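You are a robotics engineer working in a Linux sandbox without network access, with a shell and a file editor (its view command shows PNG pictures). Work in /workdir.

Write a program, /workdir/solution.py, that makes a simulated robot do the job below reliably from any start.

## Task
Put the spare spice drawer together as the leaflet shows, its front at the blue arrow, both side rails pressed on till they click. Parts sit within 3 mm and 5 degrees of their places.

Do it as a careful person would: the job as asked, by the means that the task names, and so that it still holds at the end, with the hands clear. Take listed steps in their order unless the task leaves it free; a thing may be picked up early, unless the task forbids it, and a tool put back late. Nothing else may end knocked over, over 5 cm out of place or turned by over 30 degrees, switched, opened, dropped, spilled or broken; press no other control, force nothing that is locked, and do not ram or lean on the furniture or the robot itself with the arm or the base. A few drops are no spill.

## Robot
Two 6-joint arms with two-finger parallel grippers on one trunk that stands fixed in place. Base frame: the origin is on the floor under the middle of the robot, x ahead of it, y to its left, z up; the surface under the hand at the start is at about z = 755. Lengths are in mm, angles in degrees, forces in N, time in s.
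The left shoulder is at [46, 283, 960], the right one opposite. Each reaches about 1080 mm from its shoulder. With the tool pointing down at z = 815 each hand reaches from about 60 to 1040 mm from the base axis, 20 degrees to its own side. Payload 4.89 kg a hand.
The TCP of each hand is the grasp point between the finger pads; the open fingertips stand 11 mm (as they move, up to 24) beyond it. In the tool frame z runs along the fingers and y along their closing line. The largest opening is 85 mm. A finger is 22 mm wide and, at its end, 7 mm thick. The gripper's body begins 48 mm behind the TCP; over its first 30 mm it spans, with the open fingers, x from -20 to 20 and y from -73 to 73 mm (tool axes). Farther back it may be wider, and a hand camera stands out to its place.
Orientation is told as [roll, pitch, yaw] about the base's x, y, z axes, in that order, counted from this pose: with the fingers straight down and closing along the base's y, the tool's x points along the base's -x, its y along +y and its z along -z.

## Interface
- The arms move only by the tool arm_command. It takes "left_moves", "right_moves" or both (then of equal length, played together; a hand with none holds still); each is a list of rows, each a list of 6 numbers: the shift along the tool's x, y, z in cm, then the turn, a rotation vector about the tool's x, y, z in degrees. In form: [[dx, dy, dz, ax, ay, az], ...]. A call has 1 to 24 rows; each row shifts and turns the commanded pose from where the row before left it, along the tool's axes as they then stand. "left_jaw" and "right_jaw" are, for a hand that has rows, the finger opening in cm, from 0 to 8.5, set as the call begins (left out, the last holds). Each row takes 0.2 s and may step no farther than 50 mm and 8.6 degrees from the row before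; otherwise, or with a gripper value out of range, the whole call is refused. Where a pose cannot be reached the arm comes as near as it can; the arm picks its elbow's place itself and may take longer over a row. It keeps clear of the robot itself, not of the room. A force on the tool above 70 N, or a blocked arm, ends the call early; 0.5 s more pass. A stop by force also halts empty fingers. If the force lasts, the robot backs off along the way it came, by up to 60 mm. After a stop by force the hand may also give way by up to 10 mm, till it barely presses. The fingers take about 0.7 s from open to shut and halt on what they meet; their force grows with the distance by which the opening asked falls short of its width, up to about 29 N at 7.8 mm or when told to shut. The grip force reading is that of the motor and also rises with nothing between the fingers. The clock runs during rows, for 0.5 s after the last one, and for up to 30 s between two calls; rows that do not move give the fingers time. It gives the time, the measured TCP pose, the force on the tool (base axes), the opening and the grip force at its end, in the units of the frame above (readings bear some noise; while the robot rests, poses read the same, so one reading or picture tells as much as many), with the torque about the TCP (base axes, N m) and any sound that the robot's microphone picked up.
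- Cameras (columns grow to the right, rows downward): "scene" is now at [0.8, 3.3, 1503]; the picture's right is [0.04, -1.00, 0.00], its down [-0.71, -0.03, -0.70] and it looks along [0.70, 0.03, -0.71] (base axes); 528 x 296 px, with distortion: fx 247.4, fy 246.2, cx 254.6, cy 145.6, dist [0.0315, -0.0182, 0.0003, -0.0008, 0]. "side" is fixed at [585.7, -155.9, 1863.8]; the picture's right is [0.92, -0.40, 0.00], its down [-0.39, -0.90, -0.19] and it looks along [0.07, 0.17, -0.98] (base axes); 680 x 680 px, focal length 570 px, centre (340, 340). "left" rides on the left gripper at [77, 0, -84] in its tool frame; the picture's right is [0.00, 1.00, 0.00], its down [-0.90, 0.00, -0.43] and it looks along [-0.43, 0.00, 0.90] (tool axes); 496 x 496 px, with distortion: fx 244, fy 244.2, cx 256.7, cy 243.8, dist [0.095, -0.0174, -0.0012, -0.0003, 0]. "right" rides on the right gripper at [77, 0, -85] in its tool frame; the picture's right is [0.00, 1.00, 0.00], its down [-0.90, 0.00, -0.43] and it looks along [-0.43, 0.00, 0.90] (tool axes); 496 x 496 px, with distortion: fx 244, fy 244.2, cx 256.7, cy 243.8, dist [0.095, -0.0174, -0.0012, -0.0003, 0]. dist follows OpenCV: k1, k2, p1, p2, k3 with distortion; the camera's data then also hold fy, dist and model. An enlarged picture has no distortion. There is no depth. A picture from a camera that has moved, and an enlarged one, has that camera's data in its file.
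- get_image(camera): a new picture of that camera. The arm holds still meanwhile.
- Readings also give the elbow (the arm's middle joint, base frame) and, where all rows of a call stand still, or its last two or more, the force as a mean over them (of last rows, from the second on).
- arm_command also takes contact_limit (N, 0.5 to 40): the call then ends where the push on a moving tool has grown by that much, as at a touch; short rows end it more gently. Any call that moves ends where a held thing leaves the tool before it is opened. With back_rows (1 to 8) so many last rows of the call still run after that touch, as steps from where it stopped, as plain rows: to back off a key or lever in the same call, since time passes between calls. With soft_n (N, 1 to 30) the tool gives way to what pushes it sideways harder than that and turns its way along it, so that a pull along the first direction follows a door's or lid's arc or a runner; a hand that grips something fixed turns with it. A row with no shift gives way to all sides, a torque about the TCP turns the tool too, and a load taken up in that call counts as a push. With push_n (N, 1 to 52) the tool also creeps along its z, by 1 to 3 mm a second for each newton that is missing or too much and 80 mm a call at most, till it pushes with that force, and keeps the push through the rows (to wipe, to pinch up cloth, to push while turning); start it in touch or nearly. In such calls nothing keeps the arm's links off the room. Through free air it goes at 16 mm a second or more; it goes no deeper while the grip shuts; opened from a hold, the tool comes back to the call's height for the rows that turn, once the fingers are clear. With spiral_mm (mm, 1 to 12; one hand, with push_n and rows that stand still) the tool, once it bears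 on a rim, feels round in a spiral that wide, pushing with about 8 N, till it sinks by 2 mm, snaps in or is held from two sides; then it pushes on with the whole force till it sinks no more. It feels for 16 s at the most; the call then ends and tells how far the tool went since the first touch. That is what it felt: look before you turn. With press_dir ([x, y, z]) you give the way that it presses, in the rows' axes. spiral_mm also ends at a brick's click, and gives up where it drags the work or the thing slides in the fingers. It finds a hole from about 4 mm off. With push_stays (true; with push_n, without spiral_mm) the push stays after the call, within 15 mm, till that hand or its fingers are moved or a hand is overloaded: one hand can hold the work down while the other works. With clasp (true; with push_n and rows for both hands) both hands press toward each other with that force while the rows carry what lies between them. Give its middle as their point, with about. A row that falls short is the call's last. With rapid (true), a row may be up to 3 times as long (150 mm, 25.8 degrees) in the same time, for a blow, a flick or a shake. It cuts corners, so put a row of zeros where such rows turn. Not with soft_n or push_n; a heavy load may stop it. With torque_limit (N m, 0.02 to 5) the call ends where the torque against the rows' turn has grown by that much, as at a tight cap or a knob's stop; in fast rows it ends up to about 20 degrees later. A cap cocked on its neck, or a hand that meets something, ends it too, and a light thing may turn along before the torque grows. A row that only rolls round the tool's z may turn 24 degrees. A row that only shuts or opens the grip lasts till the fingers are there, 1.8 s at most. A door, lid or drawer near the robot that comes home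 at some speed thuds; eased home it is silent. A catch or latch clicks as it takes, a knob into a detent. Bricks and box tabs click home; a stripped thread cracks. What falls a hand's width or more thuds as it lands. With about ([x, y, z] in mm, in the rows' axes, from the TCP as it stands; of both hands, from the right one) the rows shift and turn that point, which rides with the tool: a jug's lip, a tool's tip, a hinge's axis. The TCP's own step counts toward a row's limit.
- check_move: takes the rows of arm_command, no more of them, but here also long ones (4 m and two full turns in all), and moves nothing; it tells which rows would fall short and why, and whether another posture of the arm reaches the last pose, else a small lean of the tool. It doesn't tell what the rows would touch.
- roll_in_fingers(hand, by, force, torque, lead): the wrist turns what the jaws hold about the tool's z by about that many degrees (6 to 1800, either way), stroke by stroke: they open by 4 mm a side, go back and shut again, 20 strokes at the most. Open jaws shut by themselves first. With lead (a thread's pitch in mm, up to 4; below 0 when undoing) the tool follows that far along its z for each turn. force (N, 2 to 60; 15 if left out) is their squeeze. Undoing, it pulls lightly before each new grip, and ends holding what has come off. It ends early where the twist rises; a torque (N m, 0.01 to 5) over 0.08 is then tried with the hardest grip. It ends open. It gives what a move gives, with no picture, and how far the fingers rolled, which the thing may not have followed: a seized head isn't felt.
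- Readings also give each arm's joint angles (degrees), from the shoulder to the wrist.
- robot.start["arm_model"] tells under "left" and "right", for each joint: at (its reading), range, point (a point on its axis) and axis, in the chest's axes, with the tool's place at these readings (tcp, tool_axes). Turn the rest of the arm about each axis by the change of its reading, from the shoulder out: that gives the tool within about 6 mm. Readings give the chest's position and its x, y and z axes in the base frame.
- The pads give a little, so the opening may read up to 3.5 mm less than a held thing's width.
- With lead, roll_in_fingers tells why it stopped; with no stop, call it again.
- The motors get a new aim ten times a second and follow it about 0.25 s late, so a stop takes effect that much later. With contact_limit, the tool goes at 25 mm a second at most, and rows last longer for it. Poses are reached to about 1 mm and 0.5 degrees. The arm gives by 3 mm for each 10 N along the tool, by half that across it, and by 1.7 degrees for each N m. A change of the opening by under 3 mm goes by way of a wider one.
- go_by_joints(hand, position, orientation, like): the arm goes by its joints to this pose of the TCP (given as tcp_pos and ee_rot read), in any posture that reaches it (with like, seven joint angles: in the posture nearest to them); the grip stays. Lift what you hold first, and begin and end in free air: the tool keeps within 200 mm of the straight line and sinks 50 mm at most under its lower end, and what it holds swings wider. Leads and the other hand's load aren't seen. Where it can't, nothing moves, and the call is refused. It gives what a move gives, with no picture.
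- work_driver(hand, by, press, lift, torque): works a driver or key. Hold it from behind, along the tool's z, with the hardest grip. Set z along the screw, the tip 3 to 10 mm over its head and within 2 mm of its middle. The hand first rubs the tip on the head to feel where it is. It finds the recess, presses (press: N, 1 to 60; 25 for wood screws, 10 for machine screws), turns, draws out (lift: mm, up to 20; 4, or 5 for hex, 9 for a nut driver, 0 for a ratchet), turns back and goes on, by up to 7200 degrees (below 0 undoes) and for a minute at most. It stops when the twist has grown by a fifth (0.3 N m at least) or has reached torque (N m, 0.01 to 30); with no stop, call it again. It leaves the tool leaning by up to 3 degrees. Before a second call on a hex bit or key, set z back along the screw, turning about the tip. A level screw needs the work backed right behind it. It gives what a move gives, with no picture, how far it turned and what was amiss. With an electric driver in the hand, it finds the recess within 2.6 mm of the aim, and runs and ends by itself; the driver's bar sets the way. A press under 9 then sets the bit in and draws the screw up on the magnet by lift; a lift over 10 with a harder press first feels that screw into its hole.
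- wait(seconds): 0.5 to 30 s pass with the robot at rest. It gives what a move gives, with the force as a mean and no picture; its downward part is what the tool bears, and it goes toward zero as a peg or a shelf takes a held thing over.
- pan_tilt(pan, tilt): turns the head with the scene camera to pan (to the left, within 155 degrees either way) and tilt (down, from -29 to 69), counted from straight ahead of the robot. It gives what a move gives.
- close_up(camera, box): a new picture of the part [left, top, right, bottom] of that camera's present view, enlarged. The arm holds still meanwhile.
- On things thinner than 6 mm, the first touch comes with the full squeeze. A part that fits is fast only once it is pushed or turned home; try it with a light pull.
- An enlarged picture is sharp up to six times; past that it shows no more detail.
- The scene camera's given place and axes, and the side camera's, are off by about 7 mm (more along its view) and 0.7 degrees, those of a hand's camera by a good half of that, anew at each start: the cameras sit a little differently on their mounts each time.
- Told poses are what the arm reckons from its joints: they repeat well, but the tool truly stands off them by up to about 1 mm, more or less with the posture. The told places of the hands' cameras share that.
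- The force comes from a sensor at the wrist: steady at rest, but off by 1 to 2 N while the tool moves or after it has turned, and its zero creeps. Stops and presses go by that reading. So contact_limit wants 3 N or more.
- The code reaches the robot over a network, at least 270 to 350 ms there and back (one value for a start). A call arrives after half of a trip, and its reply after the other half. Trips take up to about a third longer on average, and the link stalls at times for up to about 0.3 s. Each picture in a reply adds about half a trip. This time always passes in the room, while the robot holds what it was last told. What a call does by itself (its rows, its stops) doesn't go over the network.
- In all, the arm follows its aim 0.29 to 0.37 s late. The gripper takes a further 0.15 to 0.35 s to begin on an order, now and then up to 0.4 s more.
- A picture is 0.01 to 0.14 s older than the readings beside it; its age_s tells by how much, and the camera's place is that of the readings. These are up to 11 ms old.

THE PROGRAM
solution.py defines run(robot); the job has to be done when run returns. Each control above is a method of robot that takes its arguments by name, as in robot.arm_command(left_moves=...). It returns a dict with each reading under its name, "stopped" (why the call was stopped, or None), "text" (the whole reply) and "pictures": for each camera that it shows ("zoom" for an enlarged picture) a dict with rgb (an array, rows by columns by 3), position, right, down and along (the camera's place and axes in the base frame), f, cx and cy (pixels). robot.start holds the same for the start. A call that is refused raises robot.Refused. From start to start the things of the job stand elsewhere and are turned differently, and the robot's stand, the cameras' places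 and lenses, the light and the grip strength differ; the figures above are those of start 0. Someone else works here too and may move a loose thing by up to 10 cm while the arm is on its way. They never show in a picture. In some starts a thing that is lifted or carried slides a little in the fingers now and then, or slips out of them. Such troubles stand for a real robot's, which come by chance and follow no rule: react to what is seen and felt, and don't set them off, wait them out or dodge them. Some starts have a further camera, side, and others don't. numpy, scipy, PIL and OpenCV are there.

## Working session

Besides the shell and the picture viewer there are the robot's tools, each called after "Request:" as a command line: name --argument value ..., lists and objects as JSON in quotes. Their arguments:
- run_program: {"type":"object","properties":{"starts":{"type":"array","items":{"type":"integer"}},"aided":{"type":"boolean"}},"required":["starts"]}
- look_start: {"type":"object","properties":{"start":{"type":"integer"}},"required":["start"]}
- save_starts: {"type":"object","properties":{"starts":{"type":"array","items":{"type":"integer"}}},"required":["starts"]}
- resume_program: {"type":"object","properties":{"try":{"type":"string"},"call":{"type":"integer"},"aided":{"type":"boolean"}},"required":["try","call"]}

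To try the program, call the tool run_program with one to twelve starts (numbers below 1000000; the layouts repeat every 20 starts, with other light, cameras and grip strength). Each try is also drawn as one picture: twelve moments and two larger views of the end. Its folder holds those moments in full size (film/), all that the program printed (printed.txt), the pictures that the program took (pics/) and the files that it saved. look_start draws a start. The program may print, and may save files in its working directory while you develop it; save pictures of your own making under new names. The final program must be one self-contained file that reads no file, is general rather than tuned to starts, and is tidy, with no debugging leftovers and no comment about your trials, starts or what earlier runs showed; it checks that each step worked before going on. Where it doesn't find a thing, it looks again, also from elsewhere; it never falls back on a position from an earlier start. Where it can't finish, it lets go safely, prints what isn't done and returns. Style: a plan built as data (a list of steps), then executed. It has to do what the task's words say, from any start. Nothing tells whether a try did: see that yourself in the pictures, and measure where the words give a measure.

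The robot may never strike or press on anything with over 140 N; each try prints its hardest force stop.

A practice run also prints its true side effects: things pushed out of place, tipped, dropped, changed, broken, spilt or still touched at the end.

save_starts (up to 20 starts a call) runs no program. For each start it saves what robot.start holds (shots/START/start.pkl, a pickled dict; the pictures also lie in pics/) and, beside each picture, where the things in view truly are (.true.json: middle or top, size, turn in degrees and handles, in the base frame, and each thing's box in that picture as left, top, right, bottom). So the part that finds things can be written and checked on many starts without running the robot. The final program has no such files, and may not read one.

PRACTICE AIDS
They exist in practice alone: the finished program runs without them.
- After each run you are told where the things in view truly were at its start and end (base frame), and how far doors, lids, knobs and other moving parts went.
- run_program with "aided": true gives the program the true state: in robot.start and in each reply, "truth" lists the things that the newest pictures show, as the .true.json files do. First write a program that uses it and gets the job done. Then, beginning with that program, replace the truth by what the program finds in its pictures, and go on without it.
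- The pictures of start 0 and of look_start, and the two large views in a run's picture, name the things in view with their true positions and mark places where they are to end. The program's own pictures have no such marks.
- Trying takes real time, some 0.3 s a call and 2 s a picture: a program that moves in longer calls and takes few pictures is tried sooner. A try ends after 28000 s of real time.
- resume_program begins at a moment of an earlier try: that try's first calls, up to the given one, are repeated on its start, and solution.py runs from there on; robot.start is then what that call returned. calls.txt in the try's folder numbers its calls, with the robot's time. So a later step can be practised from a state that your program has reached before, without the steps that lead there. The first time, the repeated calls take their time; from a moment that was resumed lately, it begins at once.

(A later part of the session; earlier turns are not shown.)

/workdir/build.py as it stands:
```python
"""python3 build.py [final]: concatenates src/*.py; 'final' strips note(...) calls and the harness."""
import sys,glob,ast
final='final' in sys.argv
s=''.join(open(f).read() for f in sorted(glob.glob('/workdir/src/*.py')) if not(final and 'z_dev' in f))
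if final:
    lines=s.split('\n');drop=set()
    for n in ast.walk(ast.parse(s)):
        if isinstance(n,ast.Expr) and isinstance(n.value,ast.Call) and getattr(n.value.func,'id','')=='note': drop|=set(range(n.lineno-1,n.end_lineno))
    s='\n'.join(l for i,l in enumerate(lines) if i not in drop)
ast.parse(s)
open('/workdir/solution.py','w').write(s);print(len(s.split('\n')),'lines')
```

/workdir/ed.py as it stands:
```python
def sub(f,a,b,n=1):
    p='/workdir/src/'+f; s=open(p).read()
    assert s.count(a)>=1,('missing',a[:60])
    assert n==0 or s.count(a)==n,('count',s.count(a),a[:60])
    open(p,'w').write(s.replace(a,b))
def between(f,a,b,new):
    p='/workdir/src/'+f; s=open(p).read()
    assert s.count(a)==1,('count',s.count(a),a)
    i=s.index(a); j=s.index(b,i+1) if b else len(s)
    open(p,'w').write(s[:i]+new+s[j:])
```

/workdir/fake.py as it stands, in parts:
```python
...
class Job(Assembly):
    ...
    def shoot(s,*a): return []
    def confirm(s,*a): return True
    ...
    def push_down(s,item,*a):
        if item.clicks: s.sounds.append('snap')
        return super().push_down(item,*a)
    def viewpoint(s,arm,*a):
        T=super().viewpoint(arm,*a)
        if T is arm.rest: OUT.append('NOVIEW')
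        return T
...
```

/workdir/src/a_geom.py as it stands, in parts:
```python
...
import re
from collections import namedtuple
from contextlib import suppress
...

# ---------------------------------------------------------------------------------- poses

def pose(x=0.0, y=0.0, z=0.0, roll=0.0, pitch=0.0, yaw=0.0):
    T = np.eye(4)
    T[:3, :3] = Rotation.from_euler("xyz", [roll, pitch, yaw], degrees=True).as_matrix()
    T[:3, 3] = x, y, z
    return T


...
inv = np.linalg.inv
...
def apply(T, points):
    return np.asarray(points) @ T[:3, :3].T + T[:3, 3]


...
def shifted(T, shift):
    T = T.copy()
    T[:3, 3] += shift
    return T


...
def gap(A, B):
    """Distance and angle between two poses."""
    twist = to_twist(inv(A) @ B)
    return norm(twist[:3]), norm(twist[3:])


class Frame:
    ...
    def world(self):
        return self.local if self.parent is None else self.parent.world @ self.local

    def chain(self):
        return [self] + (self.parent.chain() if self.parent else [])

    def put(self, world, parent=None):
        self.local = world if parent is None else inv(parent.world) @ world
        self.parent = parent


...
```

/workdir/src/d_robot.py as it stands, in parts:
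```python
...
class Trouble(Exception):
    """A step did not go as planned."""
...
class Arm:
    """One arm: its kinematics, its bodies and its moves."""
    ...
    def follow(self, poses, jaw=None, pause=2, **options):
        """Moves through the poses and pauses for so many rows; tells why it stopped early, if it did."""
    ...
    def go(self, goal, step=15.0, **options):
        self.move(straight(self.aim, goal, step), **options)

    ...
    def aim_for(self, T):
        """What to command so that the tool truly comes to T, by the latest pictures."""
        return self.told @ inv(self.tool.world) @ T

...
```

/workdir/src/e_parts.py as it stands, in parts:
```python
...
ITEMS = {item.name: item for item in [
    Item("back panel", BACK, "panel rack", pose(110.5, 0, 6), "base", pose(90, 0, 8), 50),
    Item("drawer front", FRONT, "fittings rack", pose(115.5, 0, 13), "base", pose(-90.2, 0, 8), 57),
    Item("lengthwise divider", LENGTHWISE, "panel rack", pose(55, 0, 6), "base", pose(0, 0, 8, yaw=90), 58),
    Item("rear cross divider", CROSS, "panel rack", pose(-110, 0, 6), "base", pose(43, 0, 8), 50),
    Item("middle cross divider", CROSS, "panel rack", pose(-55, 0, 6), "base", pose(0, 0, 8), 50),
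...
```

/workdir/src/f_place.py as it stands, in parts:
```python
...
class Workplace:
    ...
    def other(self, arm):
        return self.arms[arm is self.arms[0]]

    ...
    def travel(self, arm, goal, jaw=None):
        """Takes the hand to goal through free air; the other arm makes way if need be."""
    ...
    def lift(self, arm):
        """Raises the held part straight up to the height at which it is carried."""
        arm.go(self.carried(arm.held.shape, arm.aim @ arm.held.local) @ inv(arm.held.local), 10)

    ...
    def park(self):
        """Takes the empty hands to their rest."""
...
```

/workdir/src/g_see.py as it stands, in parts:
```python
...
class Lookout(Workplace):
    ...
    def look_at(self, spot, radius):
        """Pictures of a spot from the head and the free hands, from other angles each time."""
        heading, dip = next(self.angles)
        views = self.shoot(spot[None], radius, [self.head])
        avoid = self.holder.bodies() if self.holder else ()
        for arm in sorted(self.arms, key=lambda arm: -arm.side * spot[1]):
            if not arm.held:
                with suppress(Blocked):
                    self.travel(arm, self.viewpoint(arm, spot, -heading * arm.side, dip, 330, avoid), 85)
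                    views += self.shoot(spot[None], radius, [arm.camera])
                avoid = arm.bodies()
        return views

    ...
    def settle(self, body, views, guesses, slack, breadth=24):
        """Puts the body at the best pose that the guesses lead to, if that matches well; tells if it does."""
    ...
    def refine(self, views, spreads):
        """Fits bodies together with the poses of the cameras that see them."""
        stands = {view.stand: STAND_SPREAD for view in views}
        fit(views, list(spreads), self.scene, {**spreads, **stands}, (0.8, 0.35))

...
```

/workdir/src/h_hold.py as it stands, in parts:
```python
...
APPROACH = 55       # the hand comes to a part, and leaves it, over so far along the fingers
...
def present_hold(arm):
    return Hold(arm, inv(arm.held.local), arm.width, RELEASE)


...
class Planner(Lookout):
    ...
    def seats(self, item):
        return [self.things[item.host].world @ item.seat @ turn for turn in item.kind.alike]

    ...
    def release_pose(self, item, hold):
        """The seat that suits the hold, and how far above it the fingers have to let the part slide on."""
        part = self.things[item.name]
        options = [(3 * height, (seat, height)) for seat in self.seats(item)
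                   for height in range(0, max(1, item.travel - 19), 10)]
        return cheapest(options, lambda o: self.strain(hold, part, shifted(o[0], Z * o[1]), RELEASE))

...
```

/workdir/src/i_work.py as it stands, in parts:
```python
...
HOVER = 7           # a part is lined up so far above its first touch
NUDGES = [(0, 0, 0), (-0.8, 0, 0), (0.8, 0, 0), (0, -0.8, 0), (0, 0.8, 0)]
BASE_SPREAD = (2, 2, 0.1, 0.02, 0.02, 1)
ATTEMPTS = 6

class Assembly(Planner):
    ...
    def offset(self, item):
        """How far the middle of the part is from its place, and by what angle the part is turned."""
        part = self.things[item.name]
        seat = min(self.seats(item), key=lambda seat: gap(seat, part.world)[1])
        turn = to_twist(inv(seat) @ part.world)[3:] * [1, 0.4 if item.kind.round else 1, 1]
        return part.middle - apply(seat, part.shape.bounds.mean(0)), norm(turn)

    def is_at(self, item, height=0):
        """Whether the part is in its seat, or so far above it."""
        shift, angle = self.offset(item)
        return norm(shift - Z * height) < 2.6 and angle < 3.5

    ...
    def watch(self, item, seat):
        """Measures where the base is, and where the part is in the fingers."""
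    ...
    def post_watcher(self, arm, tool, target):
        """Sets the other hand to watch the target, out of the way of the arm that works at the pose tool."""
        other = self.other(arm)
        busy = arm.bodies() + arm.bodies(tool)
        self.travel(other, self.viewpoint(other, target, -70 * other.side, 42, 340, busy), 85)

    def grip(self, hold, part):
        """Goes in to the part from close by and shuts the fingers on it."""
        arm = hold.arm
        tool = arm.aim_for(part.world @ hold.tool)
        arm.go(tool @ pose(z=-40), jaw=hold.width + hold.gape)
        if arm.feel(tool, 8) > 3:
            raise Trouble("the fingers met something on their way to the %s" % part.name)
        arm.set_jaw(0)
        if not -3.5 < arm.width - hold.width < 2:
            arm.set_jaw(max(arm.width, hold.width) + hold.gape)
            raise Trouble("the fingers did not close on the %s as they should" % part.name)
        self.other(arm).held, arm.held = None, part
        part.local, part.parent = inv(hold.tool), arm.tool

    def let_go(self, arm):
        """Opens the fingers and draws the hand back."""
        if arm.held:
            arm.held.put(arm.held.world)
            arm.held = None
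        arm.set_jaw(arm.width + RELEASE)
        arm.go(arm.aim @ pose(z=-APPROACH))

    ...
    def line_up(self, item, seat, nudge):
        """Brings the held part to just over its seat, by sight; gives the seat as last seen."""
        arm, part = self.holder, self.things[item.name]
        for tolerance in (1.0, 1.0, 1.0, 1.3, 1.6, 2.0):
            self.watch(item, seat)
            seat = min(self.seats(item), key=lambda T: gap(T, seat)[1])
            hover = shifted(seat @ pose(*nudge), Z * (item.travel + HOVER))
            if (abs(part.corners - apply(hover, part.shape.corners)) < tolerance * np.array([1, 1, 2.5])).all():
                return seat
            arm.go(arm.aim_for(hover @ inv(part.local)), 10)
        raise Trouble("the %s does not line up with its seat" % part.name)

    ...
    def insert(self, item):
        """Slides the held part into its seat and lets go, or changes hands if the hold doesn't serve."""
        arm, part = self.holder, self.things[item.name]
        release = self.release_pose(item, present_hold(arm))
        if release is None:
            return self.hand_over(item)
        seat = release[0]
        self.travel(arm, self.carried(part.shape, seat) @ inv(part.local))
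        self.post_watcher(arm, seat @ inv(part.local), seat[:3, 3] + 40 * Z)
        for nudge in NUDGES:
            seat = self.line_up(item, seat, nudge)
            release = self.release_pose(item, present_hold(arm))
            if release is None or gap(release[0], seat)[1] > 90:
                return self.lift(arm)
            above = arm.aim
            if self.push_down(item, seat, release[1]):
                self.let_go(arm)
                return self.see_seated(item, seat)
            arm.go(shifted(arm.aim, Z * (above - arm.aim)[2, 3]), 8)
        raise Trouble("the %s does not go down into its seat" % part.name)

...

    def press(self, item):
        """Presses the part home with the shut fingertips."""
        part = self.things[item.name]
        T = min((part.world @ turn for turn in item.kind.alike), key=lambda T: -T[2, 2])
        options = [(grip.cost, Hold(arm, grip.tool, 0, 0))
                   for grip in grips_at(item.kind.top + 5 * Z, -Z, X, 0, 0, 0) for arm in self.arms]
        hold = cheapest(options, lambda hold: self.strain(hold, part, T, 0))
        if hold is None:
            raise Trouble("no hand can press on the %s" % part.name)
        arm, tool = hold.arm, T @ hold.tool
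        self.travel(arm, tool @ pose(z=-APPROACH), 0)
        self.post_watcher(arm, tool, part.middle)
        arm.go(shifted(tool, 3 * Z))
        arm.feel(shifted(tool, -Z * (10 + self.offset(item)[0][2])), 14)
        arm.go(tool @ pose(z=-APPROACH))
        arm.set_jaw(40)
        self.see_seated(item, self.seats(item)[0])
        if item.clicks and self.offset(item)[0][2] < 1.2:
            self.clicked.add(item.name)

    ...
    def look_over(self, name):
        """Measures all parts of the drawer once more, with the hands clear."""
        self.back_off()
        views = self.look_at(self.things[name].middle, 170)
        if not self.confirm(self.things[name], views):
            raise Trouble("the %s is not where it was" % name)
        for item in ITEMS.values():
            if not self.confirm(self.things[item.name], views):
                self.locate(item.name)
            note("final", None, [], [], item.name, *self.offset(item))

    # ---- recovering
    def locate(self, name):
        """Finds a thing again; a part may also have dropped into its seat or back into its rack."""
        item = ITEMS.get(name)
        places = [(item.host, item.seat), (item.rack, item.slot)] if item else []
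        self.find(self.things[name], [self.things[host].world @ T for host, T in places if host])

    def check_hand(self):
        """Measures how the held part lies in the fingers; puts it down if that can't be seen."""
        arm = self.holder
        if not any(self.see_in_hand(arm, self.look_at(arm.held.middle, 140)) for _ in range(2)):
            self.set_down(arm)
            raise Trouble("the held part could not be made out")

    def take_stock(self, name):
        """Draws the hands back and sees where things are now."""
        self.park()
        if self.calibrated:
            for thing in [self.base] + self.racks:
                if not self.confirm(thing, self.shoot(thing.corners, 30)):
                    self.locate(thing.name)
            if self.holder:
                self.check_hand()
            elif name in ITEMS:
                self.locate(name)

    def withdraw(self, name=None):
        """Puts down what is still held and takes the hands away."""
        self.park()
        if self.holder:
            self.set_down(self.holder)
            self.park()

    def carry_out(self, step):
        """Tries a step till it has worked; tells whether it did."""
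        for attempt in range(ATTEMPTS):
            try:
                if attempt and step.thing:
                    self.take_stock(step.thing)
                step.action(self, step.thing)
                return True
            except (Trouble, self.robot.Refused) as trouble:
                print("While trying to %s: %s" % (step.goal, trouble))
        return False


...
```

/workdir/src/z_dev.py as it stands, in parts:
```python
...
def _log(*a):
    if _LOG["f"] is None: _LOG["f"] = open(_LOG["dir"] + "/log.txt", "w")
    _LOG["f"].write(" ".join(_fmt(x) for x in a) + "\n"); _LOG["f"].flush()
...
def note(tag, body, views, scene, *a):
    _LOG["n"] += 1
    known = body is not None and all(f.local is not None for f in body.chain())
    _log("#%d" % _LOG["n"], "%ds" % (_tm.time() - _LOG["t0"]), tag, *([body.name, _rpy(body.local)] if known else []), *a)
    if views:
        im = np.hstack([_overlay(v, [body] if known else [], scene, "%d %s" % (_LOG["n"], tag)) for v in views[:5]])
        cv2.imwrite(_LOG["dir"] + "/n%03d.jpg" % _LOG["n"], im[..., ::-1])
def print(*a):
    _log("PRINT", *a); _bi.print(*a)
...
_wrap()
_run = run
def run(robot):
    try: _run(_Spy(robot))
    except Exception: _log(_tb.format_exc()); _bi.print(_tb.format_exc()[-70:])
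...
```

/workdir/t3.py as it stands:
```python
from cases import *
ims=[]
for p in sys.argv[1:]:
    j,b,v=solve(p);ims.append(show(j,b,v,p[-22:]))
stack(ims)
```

```bash
cd /workdir && python3 - <<'E'
from ed import *
f='i_work.py'
sub(f,'''NUDGES = [(0, 0, 0), (-0.8, 0, 0), (0.8, 0, 0), (0, -0.8, 0), (0, 0.8, 0)]
''','')
sub(f,'''        self.travel(other, self.viewpoint(other, target, -70 * other.side, 42, 340, busy), 85)
''','''        with suppress(Blocked):
            self.travel(other, self.viewpoint(other, target, -70 * other.side, 42, 340, busy), 85)
''')
sub(f,'''        arm.go(tool @ pose(z=-40), jaw=hold.width + hold.gape)
''','''        if max(gap(arm.aim, tool @ pose(z=-APPROACH))) > 15:
            raise Trouble("the %s does not lie as it seemed to" % part.name)
        arm.go(tool @ pose(z=-40), jaw=hold.width + hold.gape)
''')
between(f,'        for tolerance in (1.0','        raise Trouble("the %s does not line up','''        for tolerance in (1.2, 1.2, 1.2, 1.6, 2.0):
            self.watch(item, seat)
            seat = min(self.seats(item), key=lambda T: gap(T, seat)[1])
            hover = shifted(seat @ pose(*nudge), Z * (item.travel + HOVER))
            error = abs(part.corners - apply(hover, part.shape.corners)) * [1, 1, 0.4]
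            arm.go(arm.aim_for(hover @ inv(part.local)), 10)
            if error.max() < tolerance:
                return seat
''')
between(f,'        for nudge in NUDGES:','    def press(','''        along = 0
        for across in (0, 0, -0.7, 0.7, 0):
            seat = self.line_up(item, seat, (across, along))
            release = self.release_pose(item, present_hold(arm))
            if release is None or gap(release[0], seat)[1] > 90:
                return self.lift(arm)
            above = arm.aim
            if self.push_down(item, seat, release[1]):
                self.let_go(arm)
                return self.see_seated(item, self.shoot(part.corners, 25))
            along = along / 2 - np.clip(15 * part.world[2, 1], -0.5, 0.5)    # away from an end that has caught
            arm.go(shifted(arm.aim, Z * (above - arm.aim)[2, 3]), 8)
        raise Trouble("the %s does not go down into its seat" % part.name)

    def in_guides(self, item, views):
        """Tells whether the part is seen in its seat or on the way down to it, and corrects its pose."""
        part = self.things[item.name]
        self.refine(views, {self.base: BASE_SPREAD})
        seat = min(self.seats(item), key=lambda seat: gap(seat, part.world)[1])
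        part.put(seat, self.things[item.host])
        return self.settle(part, views, np.array([shifted(seat, Z * z) for z in range(item.travel)]), 2)

    def see_seated(self, item, views):
        """Measures where the part has come to rest; looks from other sides too if that isn't its seat."""
        if not (self.in_guides(item, views) and self.is_at(item)):
            if not self.in_guides(item, views + self.look_at(self.things[item.name].middle, 140)):
                self.locate(item.name)
        note("seated", None, [], [], item.name, *self.offset(item))

''')
sub(f,'self.see_seated(item, self.seats(item)[0])','self.see_seated(item, self.shoot(part.corners, 25))')
sub(f,'''            if not self.confirm(self.things[item.name], views):
                self.locate(item.name)
            note("final", None, [], [], item.name, *self.offset(item))
''','''            self.see_seated(item, views)
''')
between(f,'    def take_stock(','    def withdraw(','''    def take_stock(self, name):
        """Draws the hands back and sees where the base, the thing and what it rests on are now."""
        self.park()
        if self.calibrated:
            supports = self.things[name].chain()[1:]
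            for thing in [self.base] + [rack for rack in self.racks if rack in supports]:
                if not self.confirm(thing, self.shoot(thing.corners, 30)):
                    self.locate(thing.name)
            if self.holder:
                self.check_hand()
            elif name in ITEMS:
                self.locate(name)

''')
between(f,'        for attempt in range(ATTEMPTS):','# ---------------','''        troubles = Counter()
        while sum(troubles.values()) < ATTEMPTS and 3 not in troubles.values():
            try:
                if troubles and step.thing:
                    self.take_stock(step.thing)
                step.action(self, step.thing)
                return True
            except (Trouble, self.robot.Refused) as trouble:
                print("While trying to %s: %s" % (step.goal, trouble))
                troubles[str(trouble)] += 1
        return False


''')
sub(f,'ATTEMPTS = 6','ATTEMPTS = 8')
sub(f,'"""Tries a step till it has worked; tells whether it did."""','"""Tries a step till it has worked or has failed three times in the same way; tells whether it worked."""')
sub('a_geom.py','from collections import namedtuple','from collections import Counter, namedtuple')
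E
sed -n '/def hand_over/,/def line_up/p' src/i_work.py | head -30; cat fk.sh; cat fake.py
```

```text
    def hand_over(self, item):
        """Passes the part to the other hand, in a hold that can seat it; failing that, puts it down."""
        giver, part = self.holder, self.things[item.name]
        given, taken, T = self.relay(item, [(0, present_hold(giver))], lambda hold: 0)
        if given is None:
            self.set_down(giver)
            raise Trouble("the %s has to be gripped anew" % part.name)
        note("relay", None, [], [], item.name, giver.name, to_twist(given.tool), to_twist(taken.tool), to_twist(T))
        self.travel(taken.arm, taken.arm.rest)
        self.travel(giver, T @ given.tool)
        self.travel(taken.arm, T @ taken.tool @ pose(z=-APPROACH), max(30, taken.width + taken.gape))
        views = self.shoot(part.corners, 30)
        if not self.see_in_hand(giver, views):
            raise Trouble("the %s is not seen in the fingers" % part.name)
        self.refine(views, {part: 2 * ANY_WAY})
        if not hands_fit(present_hold(giver), taken):
            raise Trouble("the %s has slid in the fingers" % part.name)
        self.grip(taken, part)
        self.let_go(giver)
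        self.travel(giver, giver.rest, 85)

    # ---- seating

    def line_up(self, item, seat, nudge):
#!/bin/bash
cd /workdir; timeout 560 python3 fake.py 0 1 2 3 4 5 6 7 8 9 > /tmp/a.txt 2>&1 & timeout 560 python3 fake.py 10 11 12 13 14 15 16 17 18 19 > /tmp/b.txt 2>&1; wait; tail -qn 14 /tmp/a.txt /tmp/b.txt | cut -c1-330
"""Planner test with a kinematic stand-in: python3 fake.py START... [drop=NAME:pitch:yaw:dx:dy]"""
import os;os.environ['OPENBLAS_NUM_THREADS']='1'
import sys,glob,pickle,json,time,numpy as np
g={'__name__':'sol'}
for f in sorted(glob.glob('/workdir/src/*.py')):
    if 'z_dev' not in f: exec(compile(open(f).read(),f,'exec'),g)
globals().update({k:v for k,v in g.items() if not k.startswith('__')})
np.set_printoptions(precision=0,suppress=True,linewidth=200)
OUT=[]
def _note(tag,body,views,scene,*a):
    if tag=='hold':
        T=from_twist(a[3]);z=T[:3,2]
        OUT.append('%s:%s%s y%d l%d t%d'%(a[0][:2],a[1][0].upper(),'' if a[2]>8 else '!',apply(T,[0,0,15])[1],np.degrees(np.arcsin(z[1])),np.degrees(np.arctan2(z[0],-z[2]))))
    if tag=='relay': OUT.append('RELAY(%d)'%angle_between(from_twist(a[2])[:3,2],from_twist(a[3])[:3,2]))
g['note']=_note
g['print']=lambda *a:OUT.append('<<'+' '.join(map(str,a))[:110]+'>>')
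def truth(s):
    d={}
    for c in ('scene','side','left','right'):
        p=f'/workdir/shots/{s}/pics/000_{c}.true.json'
        if os.path.exists(p):
            for t in json.load(open(p))['things']:
                if not any(o['centre']==t['centre'] for o in d.setdefault(t['name'],[])): d[t['name']].append(t)
    return d
class Fake:
    class Refused(Exception): pass
    def __init__(s,start):
        s.start=pickle.load(open(f'/workdir/shots/{start}/start.pkl','rb'));s.r=dict(s.start);s.calls=0;s.rows=0
        s.T={h:pose(*s.r[h+'_tcp_pos'],*s.r[h+'_ee_rot'])@TOOL_DOWN for h in ('left','right')};s.meet=0
    def arm_command(s,**k):
        s.calls+=1
        for h in s.T:
            if h+'_moves' in k:
                assert 1<=len(k[h+'_moves'])<=24
                for r in k[h+'_moves']:
                    assert norm(r[:3])<=5 and norm(r[3:])<=8.6,r
                    s.T[h]=s.T[h]@from_twist(np.array(r)*[10,10,10,1,1,1]);s.rows+=1
                if h+'_jaw' in k: s.r[h+'_width']=k[h+'_jaw']*10 or s.meet
                s.r[h+'_tcp_pos']=s.T[h][:3,3].tolist();s.r[h+'_ee_rot']=Rotation.from_matrix((s.T[h]@TOOL_DOWN)[:3,:3]).as_euler('xyz',degrees=True)
        return {**s.r,'stopped':None}
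class Job(Assembly):
    def setup(s,n):
        d=truth(n);T=s.things;d.setdefault('panel rack',[{'centre':[765,410,762],'yaw':-114}])
        def put(b,t,dy):
            R=pose(yaw=t['yaw']+dy);b.put(shifted(R,t['centre']-apply(R,b.shape.bounds.mean(0))))
        put(s.base,d['drawer base'][0],90);put(s.racks[1],d['fittings rack'][0],90);put(s.racks[0],d['panel rack'][0],90);put(T['label clip'],d['label clip'][0],90)
        L=d['leaflet'][0] if 'leaflet' in d else {'centre':[s.base.middle[0]+245,s.base.middle[1]+180,888],'yaw':-90}
        R=pose(pitch=30,yaw=L['yaw']+90);s.leaflet.put(shifted(R,L['centre']-apply(R,[22,0,165])))
        K={2:(827,191),5:(940,326),12:(869,285),13:(882,221),14:(866,215),16:(852,179)}
        if n in K: s.leaflet.put(pose(*K[n],760,pitch=30))
        for i in ITEMS.values():
            if i.rack: T[i.name].local,T[i.name].parent=i.slot,T[i.rack]
        rails=[T['left side rail'],T['right side rail']]
        for t in d.get('side rail',[]):
            if min(norm(r.middle-t['centre']) for r in rails)>4:
                r=max(rails,key=lambda r:min(norm(r.middle-u['centre']) for u in d['side rail']));put(r,t,0);OUT.append('loose')
        s.calibrated=True
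        for a in s.arms: a.move(a.swing(a.aim,a.rest,45),jaw=85)
    def shoot(s,*a): return []
    def confirm(s,*a): return True
    see_in_hand=refine=settle=confirm
    def grip(s,hold,part):
        s.robot.meet=hold.width;super().grip(hold,part);s.robot.meet=0
    def push_down(s,item,*a):
        if item.clicks: s.sounds.append('snap')
        return super().push_down(item,*a)
    def viewpoint(s,arm,*a):
        T=super().viewpoint(arm,*a)
        if T is arm.rest: OUT.append('NOVIEW')
        return T
    def set_down(s,arm,*a):
        p=arm.held;super().set_down(arm,*a);OUT.append('DOWN%s'%p.middle)
if __name__=='__main__':
    for n in map(int,sys.argv[1:]):
        t=time.time();OUT.clear();j=Job(Fake(n));j.setup(n);g['ATTEMPTS']=1
        for st in PLAN[4:]:
            if not j.carry_out(st): break
        j.carry_out(Step('w',Assembly.withdraw,None))
        print(n,'%ds c%d r%d'%(time.time()-t,j.robot.calls,j.robot.rows),' | '.join(OUT).replace(' y0','').replace(' l0','').replace(' t0','').replace('<<The drawer is put together.>>',''),flush=True)
```

```bash
cd /workdir && python3 - <<'E'
from ed import *
sub('z_dev.py','''_run = run
def run(robot):
''','''_CHAOS = 0
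def _chaos(robot):
    rng = np.random.default_rng(int(abs(sum(robot.start["left_tcp_pos"]) * 10)) + int(abs(sum(robot.start["pictures"]["scene"]["position"])) * 100) + _CHAOS)
    todo = {n: (int(rng.random() > 0.15), rng.random()) for n, p in zip(ITEMS, (.25, .25, .3, .15, .15, .15, .3, .3, .5, .6)) if rng.random() < p}
    _log("CHAOS", todo); follow, count = Arm.follow, {}
    def f(s, poses, **kw):
        if s.held and s.held.name in todo and len(poses) > 2 and "contact_limit" not in kw:
            n = s.held.name; count[n] = count.get(n, -1) + 1
            if count[n] == todo[n][0]:
                k = int(todo.pop(n)[1] * (len(poses) - 1)); _log("CHAOS drop", n, k, len(poses))
                if k: follow(s, poses[:k], pause=0)
                follow(s, poses[k:k + 4], jaw=s.width + 25, pause=2)
                return follow(s, poses[k + 4:k + 6], jaw=0, pause=6)
        return follow(s, poses, **kw)
    Arm.follow = f
_run = run
def run(robot):
    if _CHAOS: _chaos(robot)
''')
s=open('build.py').read()
s=s.replace("ast.parse(s)\nopen","for a in sys.argv:\n    if a.startswith('chaos'): s=s.replace('_CHAOS = 0','_CHAOS = '+a[5:])\nast.parse(s)\nopen")
open('build.py','w').write(s)
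E
(python3 cases.py cs/s5_037_h* cs/s5_069_h* cs/s5_142_h* cs/s5_039_c* cs/s5_041_c* cs/s5_042_c* cs/s9_046_c* cs/s9_053_c* cs/s9_023_c* 2>&1 | grep -v Gimbal & python3 fake.py 0 2 4 2>&1 | cut -c1-300; wait)
```

```text
cs/s5_037_hand back panel 3 OK  5s [663 -79 888   8 -45  48] M(0.59 0.44) #7
cs/s5_069_hand drawer front 3 OK  4s [688 201 864   0   0 -74] M(0.71 0.55) #3
cs/s5_142_hand front cross  3 OK  4s [701 156 763   0   2 -74] M(0.91 0.39) #3
cs/s5_039_confirm panel rack 2 no  2s [747 423 756   0   0 -23] M(0.00 0.40) #0
cs/s5_041_confirm panel rack 2 no  2s [747 423 756   0   0 -23] M(0.00 0.40) #0
cs/s5_042_confirm panel rack 1 no  1s [747 423 756   0   0 -23] M(0.00 0.40) #0
cs/s9_046_confirm right side r 6 no  4s [871 296 766   1 -27   1] M(0.42 0.18) #2
cs/s9_053_confirm right side r 3 no  2s [ 654 -304  790   -5   -7   -2] M(0.27 0.14) #2
cs/s9_023_confirm right side r 3 no  2s [ 647 -300  790    2   -1   -3] M(0.25 0.10) #2
0 19s c135 r1291 ba:L | dr:R | le:L | re:L y22 | mi:L y22 | fr:L y22 | le:R | ri:R | ba:R | la:R l-12
2 14s c152 r1605 la:L | DOWN[ 630. -200.  764.] | ba:L | dr:R | le:L | re:L y-22 | mi:L y-22 | fr:L y-22 | le:R | ri:R | ba:R | la:R
4 10s c135 r1241 loose | ba:L | dr:R | le:L | re:L y22 | mi:L y22 | fr:L y22 | le:R | ri:R | ba:R | la:R
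```

```bash
cd /workdir && python3 build.py chaos1
```

```text
2033 lines
```

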